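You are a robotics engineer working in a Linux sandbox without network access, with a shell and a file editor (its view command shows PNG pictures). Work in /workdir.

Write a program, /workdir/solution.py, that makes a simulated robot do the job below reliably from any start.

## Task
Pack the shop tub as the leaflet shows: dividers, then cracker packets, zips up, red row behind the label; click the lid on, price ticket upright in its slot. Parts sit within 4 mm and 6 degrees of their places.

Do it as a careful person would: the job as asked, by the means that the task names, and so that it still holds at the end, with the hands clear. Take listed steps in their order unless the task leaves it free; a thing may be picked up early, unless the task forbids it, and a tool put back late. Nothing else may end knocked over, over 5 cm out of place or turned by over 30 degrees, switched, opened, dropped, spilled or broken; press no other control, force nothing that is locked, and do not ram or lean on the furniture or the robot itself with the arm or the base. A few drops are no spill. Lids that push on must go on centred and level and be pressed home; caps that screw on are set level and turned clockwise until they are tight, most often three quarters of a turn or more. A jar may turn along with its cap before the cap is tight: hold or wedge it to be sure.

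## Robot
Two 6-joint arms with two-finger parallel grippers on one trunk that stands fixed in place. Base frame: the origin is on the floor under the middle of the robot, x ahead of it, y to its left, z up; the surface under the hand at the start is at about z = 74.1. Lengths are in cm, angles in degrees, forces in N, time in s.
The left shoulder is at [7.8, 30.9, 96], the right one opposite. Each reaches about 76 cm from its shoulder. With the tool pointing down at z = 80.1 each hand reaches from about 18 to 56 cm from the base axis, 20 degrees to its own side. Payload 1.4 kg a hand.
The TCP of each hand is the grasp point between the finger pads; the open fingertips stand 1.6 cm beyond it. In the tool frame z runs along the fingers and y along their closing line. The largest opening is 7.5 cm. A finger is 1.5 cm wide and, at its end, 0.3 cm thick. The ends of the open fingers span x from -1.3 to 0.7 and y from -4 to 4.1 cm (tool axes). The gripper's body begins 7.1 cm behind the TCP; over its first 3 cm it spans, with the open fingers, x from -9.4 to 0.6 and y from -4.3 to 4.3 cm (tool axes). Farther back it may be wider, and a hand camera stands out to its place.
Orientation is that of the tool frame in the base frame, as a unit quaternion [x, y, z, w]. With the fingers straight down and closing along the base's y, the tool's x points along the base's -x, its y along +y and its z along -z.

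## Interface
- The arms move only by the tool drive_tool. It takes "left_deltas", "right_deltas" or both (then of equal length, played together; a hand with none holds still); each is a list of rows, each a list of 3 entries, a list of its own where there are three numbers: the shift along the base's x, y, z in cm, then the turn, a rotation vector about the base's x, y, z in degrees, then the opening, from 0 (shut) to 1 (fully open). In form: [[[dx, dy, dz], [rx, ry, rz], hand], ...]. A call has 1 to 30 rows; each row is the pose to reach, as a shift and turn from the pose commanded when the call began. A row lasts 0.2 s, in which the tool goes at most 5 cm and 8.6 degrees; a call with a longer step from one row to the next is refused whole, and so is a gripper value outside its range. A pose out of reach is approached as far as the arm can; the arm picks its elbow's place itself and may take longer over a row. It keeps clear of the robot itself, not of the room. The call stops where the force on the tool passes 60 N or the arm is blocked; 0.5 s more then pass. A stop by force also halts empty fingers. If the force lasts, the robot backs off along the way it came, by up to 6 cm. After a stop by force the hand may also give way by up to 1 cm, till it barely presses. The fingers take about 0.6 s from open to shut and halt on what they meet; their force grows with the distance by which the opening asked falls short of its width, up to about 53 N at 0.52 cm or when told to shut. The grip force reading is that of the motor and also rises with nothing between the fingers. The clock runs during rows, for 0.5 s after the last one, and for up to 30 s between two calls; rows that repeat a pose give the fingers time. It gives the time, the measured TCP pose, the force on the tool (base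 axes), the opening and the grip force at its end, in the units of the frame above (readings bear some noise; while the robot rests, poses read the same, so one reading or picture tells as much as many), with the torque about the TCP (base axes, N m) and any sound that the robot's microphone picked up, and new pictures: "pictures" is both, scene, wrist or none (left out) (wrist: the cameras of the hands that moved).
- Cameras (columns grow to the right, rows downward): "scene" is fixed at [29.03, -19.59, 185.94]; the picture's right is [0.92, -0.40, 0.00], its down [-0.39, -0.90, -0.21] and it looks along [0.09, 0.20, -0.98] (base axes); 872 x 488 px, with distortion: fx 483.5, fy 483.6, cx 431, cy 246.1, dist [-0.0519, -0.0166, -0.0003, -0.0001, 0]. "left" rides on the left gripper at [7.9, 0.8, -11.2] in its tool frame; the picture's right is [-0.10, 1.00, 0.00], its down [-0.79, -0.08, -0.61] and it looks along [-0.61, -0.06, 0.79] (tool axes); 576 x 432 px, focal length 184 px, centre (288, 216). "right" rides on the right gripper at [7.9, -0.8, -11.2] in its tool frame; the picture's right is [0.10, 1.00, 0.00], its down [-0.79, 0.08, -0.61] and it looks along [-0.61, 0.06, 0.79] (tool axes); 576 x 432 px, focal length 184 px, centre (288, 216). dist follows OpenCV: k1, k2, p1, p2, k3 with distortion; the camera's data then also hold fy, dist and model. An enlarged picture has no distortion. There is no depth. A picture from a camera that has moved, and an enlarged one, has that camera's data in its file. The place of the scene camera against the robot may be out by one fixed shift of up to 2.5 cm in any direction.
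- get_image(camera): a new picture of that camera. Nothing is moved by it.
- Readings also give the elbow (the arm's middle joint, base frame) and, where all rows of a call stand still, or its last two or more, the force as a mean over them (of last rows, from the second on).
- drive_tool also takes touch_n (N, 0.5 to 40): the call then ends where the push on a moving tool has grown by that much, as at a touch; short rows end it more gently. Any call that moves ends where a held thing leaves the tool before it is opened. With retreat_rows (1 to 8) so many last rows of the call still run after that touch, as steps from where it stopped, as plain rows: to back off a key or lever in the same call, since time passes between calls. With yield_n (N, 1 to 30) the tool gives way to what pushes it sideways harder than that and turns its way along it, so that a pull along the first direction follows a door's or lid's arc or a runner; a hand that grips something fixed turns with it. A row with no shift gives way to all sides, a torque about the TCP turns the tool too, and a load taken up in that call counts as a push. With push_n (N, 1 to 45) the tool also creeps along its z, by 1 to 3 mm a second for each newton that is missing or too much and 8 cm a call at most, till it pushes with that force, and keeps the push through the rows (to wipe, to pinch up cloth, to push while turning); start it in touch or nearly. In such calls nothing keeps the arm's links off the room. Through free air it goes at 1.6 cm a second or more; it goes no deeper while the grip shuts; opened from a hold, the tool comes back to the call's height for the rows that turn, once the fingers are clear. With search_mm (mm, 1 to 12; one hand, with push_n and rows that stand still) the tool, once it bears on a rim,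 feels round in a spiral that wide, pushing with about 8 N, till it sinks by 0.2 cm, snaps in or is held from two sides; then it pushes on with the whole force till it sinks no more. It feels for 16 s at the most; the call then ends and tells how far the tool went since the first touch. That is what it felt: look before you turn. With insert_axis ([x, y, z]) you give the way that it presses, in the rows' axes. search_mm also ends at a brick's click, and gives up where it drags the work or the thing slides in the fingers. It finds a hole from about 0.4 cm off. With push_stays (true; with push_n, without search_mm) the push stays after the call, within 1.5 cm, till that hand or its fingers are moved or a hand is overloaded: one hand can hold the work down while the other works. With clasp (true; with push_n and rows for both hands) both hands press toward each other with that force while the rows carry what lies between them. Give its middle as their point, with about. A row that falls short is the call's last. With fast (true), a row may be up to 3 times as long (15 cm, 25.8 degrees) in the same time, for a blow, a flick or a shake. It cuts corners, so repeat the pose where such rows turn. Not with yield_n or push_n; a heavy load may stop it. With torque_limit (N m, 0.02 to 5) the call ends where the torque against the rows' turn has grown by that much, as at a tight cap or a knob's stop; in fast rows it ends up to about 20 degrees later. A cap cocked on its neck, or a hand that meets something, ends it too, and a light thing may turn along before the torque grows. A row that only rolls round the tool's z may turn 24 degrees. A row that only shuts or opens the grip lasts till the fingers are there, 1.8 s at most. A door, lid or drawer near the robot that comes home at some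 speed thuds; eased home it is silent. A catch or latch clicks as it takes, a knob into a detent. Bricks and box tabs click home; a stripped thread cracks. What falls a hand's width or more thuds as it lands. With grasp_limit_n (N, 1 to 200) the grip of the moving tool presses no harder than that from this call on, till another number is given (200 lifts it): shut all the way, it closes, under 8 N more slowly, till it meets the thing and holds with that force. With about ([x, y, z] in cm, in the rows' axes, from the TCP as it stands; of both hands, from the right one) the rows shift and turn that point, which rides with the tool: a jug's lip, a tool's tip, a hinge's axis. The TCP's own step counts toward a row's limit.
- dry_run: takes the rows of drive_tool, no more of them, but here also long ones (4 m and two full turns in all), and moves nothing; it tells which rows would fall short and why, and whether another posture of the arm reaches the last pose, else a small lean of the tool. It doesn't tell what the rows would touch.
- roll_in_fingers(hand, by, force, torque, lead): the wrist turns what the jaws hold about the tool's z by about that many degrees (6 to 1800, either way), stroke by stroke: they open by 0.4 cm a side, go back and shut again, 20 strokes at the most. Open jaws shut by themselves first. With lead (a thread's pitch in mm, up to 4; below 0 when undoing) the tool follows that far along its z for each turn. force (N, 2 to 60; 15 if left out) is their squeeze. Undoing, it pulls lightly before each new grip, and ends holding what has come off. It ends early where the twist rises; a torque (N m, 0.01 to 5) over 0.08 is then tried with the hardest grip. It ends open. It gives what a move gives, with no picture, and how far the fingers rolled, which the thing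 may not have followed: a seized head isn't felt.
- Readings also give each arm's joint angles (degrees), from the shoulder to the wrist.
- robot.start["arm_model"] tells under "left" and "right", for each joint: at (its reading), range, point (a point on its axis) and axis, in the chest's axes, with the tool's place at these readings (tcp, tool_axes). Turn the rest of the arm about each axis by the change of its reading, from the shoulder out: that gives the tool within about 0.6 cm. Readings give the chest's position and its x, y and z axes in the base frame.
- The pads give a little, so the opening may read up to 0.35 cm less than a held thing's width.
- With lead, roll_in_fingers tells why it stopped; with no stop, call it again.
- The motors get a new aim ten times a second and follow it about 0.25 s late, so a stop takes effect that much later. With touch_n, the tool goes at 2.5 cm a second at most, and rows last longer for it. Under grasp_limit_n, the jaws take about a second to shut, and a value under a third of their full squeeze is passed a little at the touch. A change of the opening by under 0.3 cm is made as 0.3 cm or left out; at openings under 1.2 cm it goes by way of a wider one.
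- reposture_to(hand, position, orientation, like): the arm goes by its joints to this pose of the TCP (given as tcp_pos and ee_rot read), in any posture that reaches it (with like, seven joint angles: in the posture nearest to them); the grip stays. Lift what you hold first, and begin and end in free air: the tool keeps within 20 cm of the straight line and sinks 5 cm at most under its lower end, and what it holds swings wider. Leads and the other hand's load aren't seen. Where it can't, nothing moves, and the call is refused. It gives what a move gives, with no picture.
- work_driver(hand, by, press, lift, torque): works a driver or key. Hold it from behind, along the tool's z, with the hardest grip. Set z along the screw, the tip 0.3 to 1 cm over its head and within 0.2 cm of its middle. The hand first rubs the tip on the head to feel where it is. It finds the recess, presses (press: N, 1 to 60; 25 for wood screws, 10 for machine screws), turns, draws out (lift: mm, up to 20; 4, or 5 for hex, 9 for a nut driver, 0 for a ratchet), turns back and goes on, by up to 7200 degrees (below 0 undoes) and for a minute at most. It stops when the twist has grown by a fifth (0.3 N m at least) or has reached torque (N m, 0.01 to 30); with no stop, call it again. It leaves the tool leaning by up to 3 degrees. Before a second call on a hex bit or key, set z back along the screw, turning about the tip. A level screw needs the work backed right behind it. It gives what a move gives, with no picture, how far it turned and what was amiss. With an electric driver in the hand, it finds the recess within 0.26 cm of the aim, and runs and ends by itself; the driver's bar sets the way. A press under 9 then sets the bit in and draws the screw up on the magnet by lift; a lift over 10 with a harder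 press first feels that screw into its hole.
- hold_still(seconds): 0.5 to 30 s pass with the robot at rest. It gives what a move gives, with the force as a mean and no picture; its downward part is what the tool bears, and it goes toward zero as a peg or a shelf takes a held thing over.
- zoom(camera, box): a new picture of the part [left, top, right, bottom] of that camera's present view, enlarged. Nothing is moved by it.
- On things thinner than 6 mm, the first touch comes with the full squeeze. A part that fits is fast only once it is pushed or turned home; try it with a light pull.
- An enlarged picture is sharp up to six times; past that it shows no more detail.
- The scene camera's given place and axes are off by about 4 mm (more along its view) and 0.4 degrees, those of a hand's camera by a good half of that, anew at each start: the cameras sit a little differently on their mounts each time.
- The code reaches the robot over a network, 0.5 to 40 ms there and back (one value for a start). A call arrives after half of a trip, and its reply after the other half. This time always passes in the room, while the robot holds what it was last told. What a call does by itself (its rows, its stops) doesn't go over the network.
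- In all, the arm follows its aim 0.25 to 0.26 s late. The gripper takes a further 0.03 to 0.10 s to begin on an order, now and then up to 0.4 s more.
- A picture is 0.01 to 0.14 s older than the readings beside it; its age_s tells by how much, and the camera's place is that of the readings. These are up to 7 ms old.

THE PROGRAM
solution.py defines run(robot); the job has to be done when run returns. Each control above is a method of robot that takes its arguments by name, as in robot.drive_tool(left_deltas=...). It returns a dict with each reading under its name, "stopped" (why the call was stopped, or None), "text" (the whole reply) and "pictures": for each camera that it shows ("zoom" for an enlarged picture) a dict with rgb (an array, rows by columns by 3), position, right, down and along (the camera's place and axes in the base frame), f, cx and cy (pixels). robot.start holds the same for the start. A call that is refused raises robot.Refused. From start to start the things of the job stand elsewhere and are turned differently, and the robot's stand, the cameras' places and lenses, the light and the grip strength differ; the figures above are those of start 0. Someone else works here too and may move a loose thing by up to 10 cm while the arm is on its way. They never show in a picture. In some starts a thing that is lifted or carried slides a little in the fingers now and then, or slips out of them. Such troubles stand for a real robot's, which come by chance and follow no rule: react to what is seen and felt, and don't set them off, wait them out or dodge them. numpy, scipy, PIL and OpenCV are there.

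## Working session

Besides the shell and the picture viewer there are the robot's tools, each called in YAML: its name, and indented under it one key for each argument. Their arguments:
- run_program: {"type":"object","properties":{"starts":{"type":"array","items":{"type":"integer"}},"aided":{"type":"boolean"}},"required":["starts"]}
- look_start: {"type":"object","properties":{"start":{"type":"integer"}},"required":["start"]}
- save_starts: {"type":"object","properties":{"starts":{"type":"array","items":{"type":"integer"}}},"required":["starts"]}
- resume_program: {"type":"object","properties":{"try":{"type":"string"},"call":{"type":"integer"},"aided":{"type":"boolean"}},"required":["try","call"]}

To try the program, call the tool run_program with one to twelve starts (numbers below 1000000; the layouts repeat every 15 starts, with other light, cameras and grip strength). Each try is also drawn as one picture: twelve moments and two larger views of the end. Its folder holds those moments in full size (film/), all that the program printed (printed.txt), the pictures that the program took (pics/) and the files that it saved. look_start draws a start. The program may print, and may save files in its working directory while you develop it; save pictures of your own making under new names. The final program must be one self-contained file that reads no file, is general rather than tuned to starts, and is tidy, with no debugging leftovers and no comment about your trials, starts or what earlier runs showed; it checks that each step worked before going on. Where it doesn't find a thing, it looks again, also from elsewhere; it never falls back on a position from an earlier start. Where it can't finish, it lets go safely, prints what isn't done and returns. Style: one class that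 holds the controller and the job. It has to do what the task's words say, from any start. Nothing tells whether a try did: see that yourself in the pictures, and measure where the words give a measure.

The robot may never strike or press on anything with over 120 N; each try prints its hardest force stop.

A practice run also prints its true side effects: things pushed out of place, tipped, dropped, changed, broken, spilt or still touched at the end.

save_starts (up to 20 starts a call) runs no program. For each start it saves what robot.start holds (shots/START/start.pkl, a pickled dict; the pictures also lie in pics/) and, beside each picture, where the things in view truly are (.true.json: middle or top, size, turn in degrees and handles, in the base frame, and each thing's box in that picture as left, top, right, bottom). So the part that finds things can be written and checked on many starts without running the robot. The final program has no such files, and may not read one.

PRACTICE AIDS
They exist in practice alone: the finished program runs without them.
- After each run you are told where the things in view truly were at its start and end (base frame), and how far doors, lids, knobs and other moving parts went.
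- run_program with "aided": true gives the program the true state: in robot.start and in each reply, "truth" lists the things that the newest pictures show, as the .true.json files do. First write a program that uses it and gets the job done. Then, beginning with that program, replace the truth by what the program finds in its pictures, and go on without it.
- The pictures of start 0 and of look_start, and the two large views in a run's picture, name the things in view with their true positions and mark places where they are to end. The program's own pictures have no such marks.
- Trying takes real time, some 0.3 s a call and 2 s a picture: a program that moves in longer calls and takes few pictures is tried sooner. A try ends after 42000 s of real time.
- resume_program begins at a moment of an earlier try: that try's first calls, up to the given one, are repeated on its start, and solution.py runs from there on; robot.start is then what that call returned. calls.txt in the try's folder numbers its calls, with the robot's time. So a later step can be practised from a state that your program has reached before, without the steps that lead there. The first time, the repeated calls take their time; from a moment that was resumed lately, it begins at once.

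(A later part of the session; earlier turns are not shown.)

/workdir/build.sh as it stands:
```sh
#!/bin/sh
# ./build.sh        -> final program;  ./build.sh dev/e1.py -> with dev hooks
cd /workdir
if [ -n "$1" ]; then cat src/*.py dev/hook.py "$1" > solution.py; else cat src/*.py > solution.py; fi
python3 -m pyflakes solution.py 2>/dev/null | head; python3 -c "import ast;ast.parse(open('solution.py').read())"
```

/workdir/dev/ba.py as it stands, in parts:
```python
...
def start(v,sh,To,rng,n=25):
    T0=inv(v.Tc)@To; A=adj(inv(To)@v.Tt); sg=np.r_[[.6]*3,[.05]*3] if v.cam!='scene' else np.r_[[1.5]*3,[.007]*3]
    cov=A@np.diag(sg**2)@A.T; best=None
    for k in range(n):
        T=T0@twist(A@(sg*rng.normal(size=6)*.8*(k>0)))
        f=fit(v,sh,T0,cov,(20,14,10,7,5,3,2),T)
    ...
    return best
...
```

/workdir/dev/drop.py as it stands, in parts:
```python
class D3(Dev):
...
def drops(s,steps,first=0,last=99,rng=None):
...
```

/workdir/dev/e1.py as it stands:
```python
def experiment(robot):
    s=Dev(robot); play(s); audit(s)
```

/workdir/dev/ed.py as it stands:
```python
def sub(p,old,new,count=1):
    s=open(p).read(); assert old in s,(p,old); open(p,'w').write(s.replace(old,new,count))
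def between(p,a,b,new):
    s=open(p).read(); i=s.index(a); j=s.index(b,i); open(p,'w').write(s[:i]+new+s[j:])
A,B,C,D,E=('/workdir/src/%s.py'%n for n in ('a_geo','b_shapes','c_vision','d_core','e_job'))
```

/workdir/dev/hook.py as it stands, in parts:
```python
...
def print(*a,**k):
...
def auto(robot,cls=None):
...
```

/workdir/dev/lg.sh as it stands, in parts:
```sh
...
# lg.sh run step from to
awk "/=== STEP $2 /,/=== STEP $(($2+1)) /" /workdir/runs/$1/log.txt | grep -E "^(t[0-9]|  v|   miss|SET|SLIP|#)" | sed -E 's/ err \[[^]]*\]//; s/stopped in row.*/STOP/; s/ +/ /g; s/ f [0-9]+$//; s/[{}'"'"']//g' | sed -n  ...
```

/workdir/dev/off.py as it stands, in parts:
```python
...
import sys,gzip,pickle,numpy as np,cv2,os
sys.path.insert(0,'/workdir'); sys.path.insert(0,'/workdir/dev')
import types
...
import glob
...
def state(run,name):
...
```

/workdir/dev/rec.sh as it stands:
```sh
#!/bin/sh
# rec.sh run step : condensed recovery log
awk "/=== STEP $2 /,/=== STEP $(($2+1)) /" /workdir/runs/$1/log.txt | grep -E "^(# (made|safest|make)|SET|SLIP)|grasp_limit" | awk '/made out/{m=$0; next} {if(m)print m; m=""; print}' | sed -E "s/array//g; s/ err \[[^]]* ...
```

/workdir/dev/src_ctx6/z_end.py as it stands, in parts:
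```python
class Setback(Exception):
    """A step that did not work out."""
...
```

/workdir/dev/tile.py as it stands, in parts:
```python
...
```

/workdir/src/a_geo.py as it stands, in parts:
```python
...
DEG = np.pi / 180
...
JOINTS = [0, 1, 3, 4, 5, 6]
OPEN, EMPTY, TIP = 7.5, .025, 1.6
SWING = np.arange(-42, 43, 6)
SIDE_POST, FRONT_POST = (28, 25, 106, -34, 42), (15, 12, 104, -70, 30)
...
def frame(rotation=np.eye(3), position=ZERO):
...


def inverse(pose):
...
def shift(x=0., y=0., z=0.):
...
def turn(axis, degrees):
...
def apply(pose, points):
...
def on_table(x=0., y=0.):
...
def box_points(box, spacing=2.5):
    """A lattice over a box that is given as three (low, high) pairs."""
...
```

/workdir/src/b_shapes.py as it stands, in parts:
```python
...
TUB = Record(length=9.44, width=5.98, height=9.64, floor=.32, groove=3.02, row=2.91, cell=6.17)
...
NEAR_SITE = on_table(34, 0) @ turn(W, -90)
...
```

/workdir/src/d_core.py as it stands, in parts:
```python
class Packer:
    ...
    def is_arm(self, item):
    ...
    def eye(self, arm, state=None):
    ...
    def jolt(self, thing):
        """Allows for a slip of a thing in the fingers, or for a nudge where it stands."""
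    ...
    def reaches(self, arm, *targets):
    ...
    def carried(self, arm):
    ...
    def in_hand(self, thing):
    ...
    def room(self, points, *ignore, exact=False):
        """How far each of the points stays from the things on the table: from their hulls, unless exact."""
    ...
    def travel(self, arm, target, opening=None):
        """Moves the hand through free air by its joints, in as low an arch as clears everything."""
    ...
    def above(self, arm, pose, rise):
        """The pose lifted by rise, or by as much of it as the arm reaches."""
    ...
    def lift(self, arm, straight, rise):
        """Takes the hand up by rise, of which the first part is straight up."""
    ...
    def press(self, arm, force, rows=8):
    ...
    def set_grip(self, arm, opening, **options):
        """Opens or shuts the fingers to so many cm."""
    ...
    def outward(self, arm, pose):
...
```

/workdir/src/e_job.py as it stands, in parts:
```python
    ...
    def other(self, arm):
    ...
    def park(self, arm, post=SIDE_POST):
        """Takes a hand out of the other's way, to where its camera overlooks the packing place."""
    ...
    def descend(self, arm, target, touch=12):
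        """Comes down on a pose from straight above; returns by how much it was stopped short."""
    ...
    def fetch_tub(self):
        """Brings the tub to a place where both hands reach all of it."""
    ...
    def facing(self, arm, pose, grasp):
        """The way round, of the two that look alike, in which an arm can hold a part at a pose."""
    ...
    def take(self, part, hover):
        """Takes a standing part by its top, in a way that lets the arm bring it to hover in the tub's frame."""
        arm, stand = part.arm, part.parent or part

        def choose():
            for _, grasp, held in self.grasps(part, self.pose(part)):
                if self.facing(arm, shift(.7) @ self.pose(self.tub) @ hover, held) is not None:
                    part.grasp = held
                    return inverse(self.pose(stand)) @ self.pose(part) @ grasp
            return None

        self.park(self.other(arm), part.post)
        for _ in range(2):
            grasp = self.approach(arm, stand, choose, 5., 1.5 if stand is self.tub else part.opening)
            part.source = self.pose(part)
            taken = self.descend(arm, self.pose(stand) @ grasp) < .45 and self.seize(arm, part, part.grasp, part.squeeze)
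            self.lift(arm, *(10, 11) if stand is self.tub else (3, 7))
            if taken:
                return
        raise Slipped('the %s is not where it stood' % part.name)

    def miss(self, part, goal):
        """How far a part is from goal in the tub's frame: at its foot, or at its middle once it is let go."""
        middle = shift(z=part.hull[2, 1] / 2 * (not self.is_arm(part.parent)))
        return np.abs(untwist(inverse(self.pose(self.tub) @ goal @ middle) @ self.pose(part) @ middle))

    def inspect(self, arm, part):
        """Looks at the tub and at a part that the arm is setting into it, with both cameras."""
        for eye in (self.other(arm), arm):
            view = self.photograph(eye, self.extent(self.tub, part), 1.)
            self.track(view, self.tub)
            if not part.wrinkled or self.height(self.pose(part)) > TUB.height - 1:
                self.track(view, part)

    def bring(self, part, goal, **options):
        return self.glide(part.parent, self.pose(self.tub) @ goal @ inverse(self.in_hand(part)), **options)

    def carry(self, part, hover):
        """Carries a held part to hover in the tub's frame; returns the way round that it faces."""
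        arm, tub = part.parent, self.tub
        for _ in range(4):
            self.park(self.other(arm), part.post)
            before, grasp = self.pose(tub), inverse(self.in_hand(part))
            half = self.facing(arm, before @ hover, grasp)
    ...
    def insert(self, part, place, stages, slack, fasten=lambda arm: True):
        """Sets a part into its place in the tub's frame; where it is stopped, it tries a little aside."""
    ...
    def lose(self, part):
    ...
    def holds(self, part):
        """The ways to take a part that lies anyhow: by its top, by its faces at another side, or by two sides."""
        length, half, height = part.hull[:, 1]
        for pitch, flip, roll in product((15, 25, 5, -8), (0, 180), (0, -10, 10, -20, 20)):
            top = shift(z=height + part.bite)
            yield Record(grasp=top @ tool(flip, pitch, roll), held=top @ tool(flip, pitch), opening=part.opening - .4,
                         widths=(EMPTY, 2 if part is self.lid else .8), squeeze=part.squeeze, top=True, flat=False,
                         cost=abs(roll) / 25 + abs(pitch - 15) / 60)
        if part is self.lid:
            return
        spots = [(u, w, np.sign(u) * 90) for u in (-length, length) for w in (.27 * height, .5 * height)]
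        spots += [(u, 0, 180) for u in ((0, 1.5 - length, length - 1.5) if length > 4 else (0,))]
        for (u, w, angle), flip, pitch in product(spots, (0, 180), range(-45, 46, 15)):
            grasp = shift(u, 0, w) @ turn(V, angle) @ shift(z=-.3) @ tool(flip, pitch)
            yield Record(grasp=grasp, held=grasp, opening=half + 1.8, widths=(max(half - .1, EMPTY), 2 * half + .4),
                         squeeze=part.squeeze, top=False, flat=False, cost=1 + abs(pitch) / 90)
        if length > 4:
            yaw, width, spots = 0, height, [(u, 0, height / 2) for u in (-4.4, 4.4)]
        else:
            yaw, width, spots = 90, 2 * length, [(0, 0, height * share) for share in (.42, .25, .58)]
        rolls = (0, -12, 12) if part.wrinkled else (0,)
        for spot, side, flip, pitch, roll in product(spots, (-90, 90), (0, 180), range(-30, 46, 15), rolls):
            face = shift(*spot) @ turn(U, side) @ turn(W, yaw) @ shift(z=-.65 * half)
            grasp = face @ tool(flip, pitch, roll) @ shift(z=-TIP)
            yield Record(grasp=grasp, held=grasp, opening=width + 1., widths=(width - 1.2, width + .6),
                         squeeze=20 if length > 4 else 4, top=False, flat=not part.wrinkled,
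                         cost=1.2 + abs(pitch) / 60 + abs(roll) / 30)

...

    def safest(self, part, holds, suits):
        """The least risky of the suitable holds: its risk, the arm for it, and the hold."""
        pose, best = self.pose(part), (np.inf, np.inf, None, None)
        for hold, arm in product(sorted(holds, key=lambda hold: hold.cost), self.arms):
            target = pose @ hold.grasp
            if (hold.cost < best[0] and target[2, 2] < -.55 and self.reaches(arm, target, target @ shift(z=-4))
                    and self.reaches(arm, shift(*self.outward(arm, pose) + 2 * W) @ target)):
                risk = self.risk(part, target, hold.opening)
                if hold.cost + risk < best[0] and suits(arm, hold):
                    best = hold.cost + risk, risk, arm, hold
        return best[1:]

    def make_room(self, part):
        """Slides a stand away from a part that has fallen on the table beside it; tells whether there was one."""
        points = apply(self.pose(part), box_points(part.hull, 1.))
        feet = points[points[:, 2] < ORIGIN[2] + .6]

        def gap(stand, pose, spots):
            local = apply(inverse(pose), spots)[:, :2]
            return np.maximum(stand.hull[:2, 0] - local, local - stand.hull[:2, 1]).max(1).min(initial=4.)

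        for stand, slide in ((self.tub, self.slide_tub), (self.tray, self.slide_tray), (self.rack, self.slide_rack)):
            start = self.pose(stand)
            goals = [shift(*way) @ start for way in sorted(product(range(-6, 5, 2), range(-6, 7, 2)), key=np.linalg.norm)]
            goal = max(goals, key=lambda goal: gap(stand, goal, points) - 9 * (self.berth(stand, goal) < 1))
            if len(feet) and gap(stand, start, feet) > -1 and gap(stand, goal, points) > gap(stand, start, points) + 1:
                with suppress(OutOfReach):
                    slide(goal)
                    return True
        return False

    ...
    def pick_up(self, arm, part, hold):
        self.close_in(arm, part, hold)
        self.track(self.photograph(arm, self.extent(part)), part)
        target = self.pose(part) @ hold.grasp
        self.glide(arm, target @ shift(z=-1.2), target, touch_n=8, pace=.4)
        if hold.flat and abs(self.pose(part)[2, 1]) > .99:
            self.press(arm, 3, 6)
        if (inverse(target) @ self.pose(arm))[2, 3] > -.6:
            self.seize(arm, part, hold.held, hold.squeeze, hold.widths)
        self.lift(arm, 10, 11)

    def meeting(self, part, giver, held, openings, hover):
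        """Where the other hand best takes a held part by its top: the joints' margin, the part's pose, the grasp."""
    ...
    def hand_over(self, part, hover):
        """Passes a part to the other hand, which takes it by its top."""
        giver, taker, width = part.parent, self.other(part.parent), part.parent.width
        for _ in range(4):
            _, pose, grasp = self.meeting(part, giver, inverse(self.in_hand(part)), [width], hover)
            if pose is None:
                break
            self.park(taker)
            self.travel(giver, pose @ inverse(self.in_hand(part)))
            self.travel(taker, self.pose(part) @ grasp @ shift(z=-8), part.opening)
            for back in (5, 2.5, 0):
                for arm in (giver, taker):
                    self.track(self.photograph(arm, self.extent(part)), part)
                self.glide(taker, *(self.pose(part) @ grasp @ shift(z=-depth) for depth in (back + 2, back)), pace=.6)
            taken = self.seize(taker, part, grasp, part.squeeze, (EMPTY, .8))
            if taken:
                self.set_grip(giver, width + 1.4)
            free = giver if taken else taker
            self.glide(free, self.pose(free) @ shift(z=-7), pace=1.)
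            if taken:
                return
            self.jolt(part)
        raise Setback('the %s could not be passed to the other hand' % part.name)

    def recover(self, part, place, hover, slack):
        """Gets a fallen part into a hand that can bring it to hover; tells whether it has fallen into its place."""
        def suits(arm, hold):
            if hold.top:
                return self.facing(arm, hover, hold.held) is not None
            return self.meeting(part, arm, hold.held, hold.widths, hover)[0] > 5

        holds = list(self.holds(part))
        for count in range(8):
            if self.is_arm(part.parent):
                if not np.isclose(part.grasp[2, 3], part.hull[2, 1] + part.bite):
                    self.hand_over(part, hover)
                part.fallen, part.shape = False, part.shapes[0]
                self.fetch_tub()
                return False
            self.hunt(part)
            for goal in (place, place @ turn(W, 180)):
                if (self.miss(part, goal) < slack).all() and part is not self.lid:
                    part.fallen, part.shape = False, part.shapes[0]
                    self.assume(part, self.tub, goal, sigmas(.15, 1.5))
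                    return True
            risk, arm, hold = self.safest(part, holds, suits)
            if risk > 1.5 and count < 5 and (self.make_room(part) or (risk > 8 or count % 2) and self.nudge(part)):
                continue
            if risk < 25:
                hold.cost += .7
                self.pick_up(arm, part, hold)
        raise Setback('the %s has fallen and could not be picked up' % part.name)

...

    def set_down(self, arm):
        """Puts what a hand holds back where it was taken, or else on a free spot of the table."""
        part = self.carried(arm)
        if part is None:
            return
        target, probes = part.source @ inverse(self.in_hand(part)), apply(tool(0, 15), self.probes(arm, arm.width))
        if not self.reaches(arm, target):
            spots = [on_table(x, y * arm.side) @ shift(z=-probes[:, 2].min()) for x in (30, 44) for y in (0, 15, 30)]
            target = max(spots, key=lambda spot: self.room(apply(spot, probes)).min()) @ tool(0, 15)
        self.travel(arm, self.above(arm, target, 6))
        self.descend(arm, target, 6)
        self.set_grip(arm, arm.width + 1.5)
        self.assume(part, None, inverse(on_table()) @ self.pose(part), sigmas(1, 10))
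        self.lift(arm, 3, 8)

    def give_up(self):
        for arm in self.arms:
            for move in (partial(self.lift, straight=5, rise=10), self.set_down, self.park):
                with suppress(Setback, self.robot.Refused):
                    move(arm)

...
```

```bash
cd /workdir && rm -rf src_bak10 && cp -r src src_bak10 && cat > /tmp/p.py <<'EOF'
import sys; sys.path.insert(0,'/workdir/dev')
from ed import *
sub(E,"""            face = shift(*spot) @ turn(U, side) @ turn(W, yaw) @ shift(z=-.65 * half)
""","""            dip = 0 if part.wrinkled else max(np.sin(pitch * DEG) * TIP_CORNERS)
            face = shift(*spot) @ turn(U, side) @ turn(W, yaw) @ shift(z=dip - .65 * half)
""")
sub(A,"OPEN, EMPTY, TIP = 7.5, .025, 1.6\n","OPEN, EMPTY, TIP, TIP_CORNERS = 7.5, .025, 1.6, np.array([-1.3, .7])\n")
between(E,"    def safest(self","    def make_room",'''    def safest(self, part, holds, suits):
        """The hold that is least risky, counting it as a risk if it does not suit: the risk, the arm, the hold."""
        pose, best = self.pose(part), (np.inf, np.inf, None, None)
        for hold, arm in product(sorted(holds, key=lambda hold: hold.cost), self.arms):
            target = pose @ hold.grasp
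            if (hold.cost < best[0] and target[2, 2] < -.55 and self.reaches(arm, target, target @ shift(z=-4))
                    and self.reaches(arm, shift(*self.outward(arm, pose) + 2 * W) @ target)):
                risk = self.risk(part, target, hold.opening)
                if hold.cost + risk < best[0] and not suits(arm, hold):
                    risk += 6
                if hold.cost + risk < best[0]:
                    best = hold.cost + risk, risk, arm, hold
        return best[1:]

''')
sub(E,'''        """Passes a part to the other hand, which takes it by its top."""''','''        """Passes a part to the other hand, which takes it by its top; tells whether that worked."""''')
sub(E,"""            if taken:
                return
            self.jolt(part)
        raise Setback('the %s could not be passed to the other hand' % part.name)
""",'''            if taken:
                return True
            self.jolt(part)
        return False

    def set_down(self, arm):
        """Lays what a hand holds on the freest spot of the table."""
        part = self.carried(arm)
        if part is None:
            return
        probes = self.probes(arm, arm.width + 1.5)
        hand = frame(part.source[:3, :3]) @ shift(*-part.hull.mean(1)) @ inverse(self.in_hand(part))
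        hand = shift(z=-apply(hand, probes)[:, 2].min()) @ hand
        body = apply(self.in_hand(part), box_points(part.hull))
        targets = [on_table(x, y) @ turn(W, yaw) @ hand
                   for yaw, x, y in product((0, -45, 45, -90, 90), (32, 40, 48), range(-18, 25, 6))]
        target = max(targets, key=lambda pose: (self.reaches(arm, pose, shift(z=4) @ pose),
                                                self.room(apply(pose, probes)).min() > 1.5,
                                                self.room(apply(pose, body)).min()))
        self.park(self.other(arm))
        self.travel(arm, self.above(arm, target, 6))
        self.descend(arm, target, 6)
        self.set_grip(arm, arm.width + 1.5)
        self.lose(part)
        self.lift(arm, 4, 10)
''')
between(E,"    def set_down(self, arm):\n        \"\"\"Puts","    def give_up","")
sub(E,"""        for count in range(8):
            if self.is_arm(part.parent):
                if not np.isclose(part.grasp[2, 3], part.hull[2, 1] + part.bite):
                    self.hand_over(part, hover)
                part.fallen, part.shape = False, part.shapes[0]
                self.fetch_tub()
                return False
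""","""        for count in range(8):
            if self.is_arm(part.parent):
                if np.isclose(part.grasp[2, 3], part.hull[2, 1] + part.bite) or self.hand_over(part, hover):
                    part.fallen, part.shape = False, part.shapes[0]
                    self.fetch_tub()
                    return False
                self.set_down(part.parent)
""")
EOF
python3 /tmp/p.py && cat > dev/t_s.py <<'EOF'
from off import *
import time
for a in sys.argv[1:]:
    run,name=a.split(':'); s=state(run,name); part=next(t for t in s.things if t.fallen)
    place=shift(z=TUB.floor)@(turn(W,90) if 'short' in part.name else np.eye(4))
    hover=shift(.7)@NEAR_SITE@shift(z=TUB.height+1)@place
    def suits(arm,hold):
        if hold.top: return s.facing(arm,hover,hold.held) is not None
        return s.meeting(part,arm,hold.held,hold.widths,hover)[0]>5
    t=time.time(); r=s.safest(part,list(s.holds(part)),suits)
    print(a,part.name,'risk %.1f'%r[0],r[1] and (r[1].name,'cost %.2f op %.1f'%(r[2].cost,r[2].opening),r[2].grasp[:3,3].round(1),(s.pose(part)@r[2].grasp)[:3,2].round(2),suits(r[1],r[2])),'%.0fs'%(time.time()-t))
EOF
cd dev; ls ../runs/059_start{78,82,86}/hunted*.pkl | sed 's/.*runs.//' | tr '\n' ' '; python3 t_s.py 059_start83:hunted219
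```

```text
059_start78/hunted137.pkl 059_start78/hunted194.pkl 059_start78/hunted241.pkl 059_start78/hunted288.pkl 059_start78/hunted335.pkl 059_start78/hunted382.pkl 059_start78/hunted429.pkl 059_start78/hunted476.pkl 059_start78/hunted523.pkl 059_start82/hunted142.pkl 059_start82/hunted225.pkl 059_start82/hunted282.pkl 059_start82/hunted341.pkl 059_start82/hunted400.pkl 059_start82/hunted459.pkl 059_start82/hunted514.pkl 059_start82/hunted569.pkl 059_start86/hunted140.pkl 059_start86/hunted197.pkl 059_start86/hunted254.pkl 059_start86/hunted310.pkl 059_start86/hunted367.pkl 059_start86/hunted423.pkl 059_start86/hunted479.pkl 059_start86/hunted535.pkl 059_start83:hunted219 long divider risk 6.0 ('right', 'cost 1.45 op 6.3', array([-4.8, -1.7,  2.6]), array([ 0.17,  0.46, -0.87]), False) 1s
```

```bash
cd /workdir/dev; python3 t_s.py 059_start78:hunted194 059_start82:hunted142 059_start82:hunted225 059_start86:hunted140 059_start86:hunted197 059_start86:hunted254; cd ..; ./build.sh dev/e4.py
```

```text
059_start78:hunted194 short divider risk 23.3 ('left', 'cost 1.95 op 6.3', array([3.3, 1.6, 2.6]), array([ 0.01, -0.7 , -0.71]), False) 1s
059_start82:hunted142 short divider risk 0.0 ('left', 'cost 0.00 op 1.7', array([0., 0., 5.]), array([ 0.01, -0.26, -0.97]), True) 0s
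059_start82:hunted225 long divider risk 6.9 ('left', 'cost 1.50 op 1.9', array([8.8, 0. , 1.4]), array([ 0.36, -0.7 , -0.62]), np.True_) 5s
059_start86:hunted140 short divider risk 4.0 ('left', 'cost 1.95 op 6.3', array([-5.5,  1.6,  2.6]), array([ 0.54, -0.45, -0.71]), np.True_) 5s
059_start86:hunted197 short divider risk 3.9 ('left', 'cost 1.95 op 6.3', array([-5.5,  1.6,  2.6]), array([ 0.54, -0.45, -0.71]), np.True_) 5s
059_start86:hunted254 short divider risk 0.1 ('left', 'cost 1.95 op 6.3', array([-5.5,  1.6,  2.6]), array([ 0.53, -0.46, -0.71]), np.True_) 5s
```

```bash
cd /workdir; cat dev/drop.py > dev/e5.py; cat >> dev/e5.py <<'EOF'
def experiment(robot):
    if robot.start['time_s']>5:
        s=auto(robot,D3); s.when=None; drops(s,[],s.step,s.step,np.random.default_rng(0))
    else: drops(D3(robot),[(7,8),(9,10),(11,12),(13,14),(15,16),(17,18),(20,),(21,)])
EOF
./build.sh dev/e5.py
```

```text
(no output)
```

resume_program:
  try: "059_start83"
  call: 177
  aided: true

```text
start 83: the program ran to its end; ended at 953 s after 269 calls; force stops 0; side effects: none; picture: runs/061_start83/film.png
truly, at the start (base frame, cm): shop tub middle [53.6, -8.3, 78.6], turned -115.0 degrees; red cracker packet middle [47.3, -33.0, 78.6], turned -92.0 degrees; red cracker packet middle [57.4, -26.5, 78.6], turned -92.0 degrees; red cracker packet middle [42.2, -39.7, 78.6], turned -92.0 degrees; orange cracker packet middle [42.8, -25.9, 78.6], turned -92.0 degrees; orange cracker packet middle [56.8, -40.3, 78.6], turned -92.0 degrees; orange cracker packet middle [52.2, -33.2, 78.6], turned -92.0 degrees; green cracker packet middle [52.5, -26.3, 78.6], turned -92.0 degrees; green cracker packet middle [42.5, -32.8, 78.6], turned -92.0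 degrees; green cracker packet middle [51.9, -40.1, 78.6], turned -92.0 degrees; white cracker packet middle [57.1, -33.4, 78.6], turned -92.0 degrees; white cracker packet middle [47.6, -26.1, 78.6], turned -92.0 degrees; white cracker packet middle [47.0, -39.9, 78.6], turned -92.0 degrees; short divider middle [55.2, 31.1, 77.0], turned -123.0 degrees; short divider middle [57.3, 29.7, 77.0], turned -123.0 degrees; long divider middle [59.4, 28.3, 77.0], turned -123.0 degrees
truly, at the end (base frame, cm): shop tub middle [37.4, 0.5, 78.6], turned -89.0 degrees; red cracker packet middle [47.3, -33.0, 78.6], turned -92.0 degrees; red cracker packet middle [42.2, -39.7, 78.6], turned -92.0 degrees; orange cracker packet middle [42.8, -25.9, 78.6], turned -92.0 degrees; green cracker packet middle [42.5, -32.8, 78.6], turned -92.0 degrees; green cracker packet middle [51.9, -40.1, 78.6], turned -92.0 degrees; white cracker packet middle [47.6, -26.1, 78.6], turned -92.0 degrees; white cracker packet middle [47.0, -39.9, 78.6], turned -92.0 degrees; short divider middle [37.4, -2.6, 76.8], turned -179.0 degrees; short divider middle [37.3, 3.6, 76.8], turned -179.0 degrees; long divider middle [40.3, 0.6, 76.8], turned 91.0 degrees; long divider middle [37.4, 0.5, 76.8], turned -89.0 degrees; long divider middle [63.9, 25.4, 77.0], turned -124.0 degrees; price ticket middle [53.3, 32.4, 76.7], turned -124.0 degrees; shop tub lid middle [80.6, 28.1, 75.2], turned -80.0 degrees; divider stand middle [58.6, 28.9, 74.6], turned -124.0 degrees
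resume (np.float64(0.0), '059_start83', 'slip177')

AUDIT pac12 39.92 y3 t0; div5 33.92 y35 t0; tic1 36.78 y35 t0; lid1 51.59 y9 t0;
real 652 s
```

resume_program:
  try: "059_start86"
  call: 98
  aided: true

```text
start 86: the program ran to its end; ended at 1200 s after 453 calls; force stops 0; side effects: none; picture: runs/062_start86/film.png
truly, at the start (base frame, cm): shop tub middle [54.2, 1.6, 77.8], turned -74.0 degrees; red cracker packet middle [50.9, -23.7, 77.8], turned -105.0 degrees; red cracker packet middle [61.6, -19.6, 77.8], turned -105.0 degrees; red cracker packet middle [44.8, -28.9, 77.8], turned -105.0 degrees; orange cracker packet middle [48.1, -16.1, 77.8], turned -105.0 degrees; orange cracker packet middle [58.3, -32.4, 77.8], turned -105.0 degrees; orange cracker packet middle [55.4, -24.9, 77.8], turned -105.0 degrees; green cracker packet middle [57.1, -18.5, 77.8], turned -105.0 degrees; green cracker packet middle [46.4, -22.5, 77.8], turned -105.0 degrees; green cracker packet middle [53.8, -31.3, 77.8], turned -105.0 degrees; white cracker packet middle [60.0, -26.0, 77.8], turned -105.0 degrees; white cracker packet middle [52.6, -17.3, 77.8], turned -105.0 degrees; white cracker packet middle [49.3, -30.1, 77.8], turned -105.0 degrees; short divider middle [36.8, 26.3, 76.3], turned -71.0 degrees; short divider middle [39.1, 27.0, 76.3], turned -71.0 degrees; long divider middle [41.4, 27.8, 76.3], turned -71.0 degrees
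truly, at the end (base frame, cm): shop tub middle [37.4, -0.7, 77.8], turned -89.0 degrees; red cracker packet middle [50.9, -23.7, 77.8], turned -105.0 degrees; red cracker packet middle [61.6, -19.6, 77.8], turned -105.0 degrees; red cracker packet middle [44.8, -28.9, 77.8], turned -105.0 degrees; orange cracker packet middle [48.1, -16.1, 77.8], turned -105.0 degrees; orange cracker packet middle [58.3, -32.4, 77.8], turned -105.0 degrees; orange cracker packet middle [55.4, -24.9, 77.8], turned -105.0 degrees; green cracker packet middle [57.1, -18.5, 77.8], turned -105.0 degrees; green cracker packet middle [46.4, -22.5, 77.8], turned -105.0 degrees; green cracker packet middle [53.8, -31.3, 77.8], turned -105.0 degrees; white cracker packet middle [60.0, -26.0, 77.8], turned -105.0 degrees; white cracker packet middle [52.6, -17.3, 77.8], turned -105.0 degrees; white cracker packet middle [49.3, -30.1, 77.8], turned -105.0 degrees; short divider middle [37.4, -3.7, 76.1], turned 1.0 degrees; short divider middle [37.3, 2.2, 76.1], turned 1.0 degrees; long divider middle [41.4, 27.8, 76.3], turned -71.0 degrees
resume (np.float64(0.0), '059_start86', 'slip98')

AUDIT pac12 35.28 y16 t0; div3 29.57 y18 t0;
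real 1087 s
```

```bash
cd /workdir; sh dev/rec.sh 061_start83 5; echo; sh dev/rec.sh 062_start86 3; ls runs | tail -3
```

```text
v88 [36.9 -1. 81.1] yaw 106 tilt 107 M 1.13 flip 1.01
risk 6.0 right cost 1.45 op 6.3 [-4.8 -1.7 2.6] z [ 0.17 0.46 -0.87]
# make_room False
t481.5 r [37.79 -5.99 81.95] w 3.88 F [-0.1 -0.1 -0.3] lim 20 
v107 [37.1 -1. 81.1] yaw 107 tilt 108 M 1.13 flip 1.11
risk 6.3 left cost 1.45 op 6.3 [-4.  -1.7 2.6] z [ 0.32 -0.02 -0.95]
# make_room False
risk 0.0 left cost 0.96 op 0.0 [ 1.4 -2.1 1.5] z [ 0.  -0.09 -1. ]
v125 [37.1 0. 81.1] yaw 107 tilt 108 M 1.13 flip 0.66
risk 6.3 left cost 1.45 op 6.3 [-4.  -1.7 2.6] z [ 0.32 -0.02 -0.95]
# make_room False
t755.7 l [37.86 -4.11 81.92] w 5.28 F [-0.2 -1. 0.4] lim 20 
SLIP at step 5 long divider t 767.6 [ 31.43 26.47 77.07 -162.89]
v144 [32.3 24. 74.3] yaw -163 tilt 92 M 0.98 flip 0.65
risk 0.0 left cost 1.45 op 6.3 [-4.8 -1.8 2.6] z [-0.27 -0.05 -0.96]
t900.5 l [36.74 25.36 75.66] w 5.26 F [0.4 0.6 2.3] lim 20 
t922.4 r [43.23 -1.39 98.73] w 0.1 F [-0.1 -1.2 -0.3] lim 200 

v61 [37. 15.5 74.1] yaw -39 tilt 90 M 1.13 flip 0.42
risk 3.7 left cost 1.95 op 6.3 [-5.5 1.6 2.6] z [ 0.54 -0.45 -0.71]
t296.4 l [37.24 8.67 82.69] w 0.24 F [-0.5 -0.3 0. ] lim 30 
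# make_room True
v80 [37. 15.5 74.1] yaw -39 tilt 90 M 1.13 flip 0.70
risk 4.1 left cost 1.95 op 6.3 [-5.5 1.6 2.6] z [ 0.54 -0.45 -0.71]
# make_room False
risk 0.0 left cost 0.07 op 0.0 [ 2.3 2.3 -2.5] z [ 0.5  -0.  -0.87]
v98 [36.2 15.2 74.1] yaw -41 tilt 90 M 1.13 flip 0.55
risk 0.0 left cost 1.95 op 6.3 [-5.5 1.6 2.6] z [ 0.53 -0.46 -0.71]
t571.5 l [32. 18.74 75.82] w 0.05 F [-0.7 -0.9 0.1] lim 20 
v117 [36.3 15.2 74.1] yaw -40 tilt 90 M 1.13 flip 0.54
risk 0.0 left cost 2.65 op 6.3 [-5.5 1.6 2.6] z [ 0.53 -0.46 -0.71]
t710.2 l [32.05 18.88 76.28] w 0.0 F [ 1.2 0.6 -0.4] lim 20 
v136 [36.3 15.1 74.1] yaw -40 tilt 90 M 1.13 flip 0.36
risk 0.0 left cost 3.35 op 6.3 [-5.5 1.6 2.6] z [ 0.53 -0.46 -0.71]
t848.9 l [32.14 18.7 75.81] w 0.02 F [-0.7 0.1 1. ] lim 20 
v155 [36.3 15.1 74.1] yaw -41 tilt 90 M 1.13 flip 0.64
risk 0.0 left cost 4.05 op 6.3 [-5.5 1.6 2.6] z [ 0.53 -0.46 -0.71]
t987.7 l [32.02 18.75 76.08] w 0.0 F [-0.1 -0.2 0.1] lim 20 
v174 [36.3 15.1 74.1] yaw -41 tilt 90 M 1.13 flip 0.55
risk 0.0 left cost 4.75 op 6.3 [-5.5 1.6 2.6] z [ 0.53 -0.46 -0.71]
t1124.9 l [32.1 18.78 75.65] w 5.04 F [ 0.1 -0.4 0.6] lim 20 
t1148.1 r [43.54 -2. 97.88] w 0.12 F [-0.4 -0.6 -0.9] lim 200 
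t1165.8 l [37.14 5.1 82.83] w 0.24 F [-0.5 0.1 0. ] lim 30 
060_start93
061_start83
062_start86
```

```bash
cd /workdir; grep -E "^t(56[5-9]|57[01]|70[4-9]|710|98[2-7]|11(19|2[0-4]))\." runs/062_start86/log.txt | sed -E 's/stopped in row.*/STOP/; s/ +/ /g' | cut -c1-150; grep -B3 -E "^t56[5-9]" runs/062_start86/log.txt | grep "^  v" | cut -c1-60
```

```text
t565.3 l [31.98 18.67 75.61] err [ 0.01 -0.08 0.01 -0.18 -0.33 0.23] w 6.29 F [-4.2 2.7 7.3] {'touch_n': 8} STOP
t567.0 l [31.92 18.62 75.85] err [-0.05 -0.05 0.23 -0.17 0.02 -0.22] w 6.31 F [ 0.6 0.5 -1. ] {'push_n': 3} 
t571.5 l [32. 18.74 75.82] err [ 0.08 0.11 -0.02 0.14 0.15 0.44] w 0.05 F [-0.7 -0.9 0.1] {'grasp_limit_n': 20} 
t705.6 l [32.04 18.87 76.36] err [ 0.06 -0.02 0.7 -0.14 -0.06 -0.03] w 6.29 F [-0.6 0.7 -0.4] {'push_n': 3} 
t710.2 l [32.05 18.88 76.28] err [ 0.01 0.01 -0.08 -0. 0.11 0.08] w 0.0 F [ 1.2 0.6 -0.4] {'grasp_limit_n': 20} 
t983.2 l [32.02 18.75 76.07] err [ 0.05 -0.01 0.45 0.07 0.02 0.18] w 6.29 F [-0.8 -0.3 0.6] {'push_n': 3} 
t987.7 l [32.02 18.75 76.08] err [ 0. 0. 0.01 0.07 0.04 -0.15] w 0.0 F [-0.1 -0.2 0.1] {'grasp_limit_n': 20} 
t1119.0 l [30.86 19.7 76.99] err [-0.15 0.02 -0.03 0.02 -0.04 0.21] w 6.29 F [0. 0.8 0.9] {'touch_n': 10} 
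t1121.4 l [32.13 18.72 75.59] err [ 0.06 -0.01 -0.01 -0.17 -0.13 0.09] w 6.26 F [-3. 0.8 3.6] {'touch_n': 8} STOP
t1123.2 l [32.09 18.77 75.64] err [-0.04 0.05 0.05 -0.04 0.01 0.1 ] w 6.29 F [-0.7 0.1 1.4] {'push_n': 3} 
t1124.9 l [32.1 18.78 75.65] err [ 0.01 0.01 0.01 -0. 0. -0. ] w 5.04 F [ 0.1 -0.4 0.6] {'grasp_limit_n': 20} 
  v100 l track short divider ok sc 1.00 n 63 sur 2.8 d [-0.0
  v101 l track short divider ok sc 1.00 n 62 sur 1.2 d [-0.0
```

```bash
cd /workdir; cat > /tmp/p.py <<'EOF'
import sys; sys.path.insert(0,'/workdir/dev')
from ed import *
sub(E,"self.press(arm, 3, 6)","self.press(arm, 4, 16)")
EOF
python3 /tmp/p.py; ./build.sh dev/e5.py
```

```text
(no output)
```

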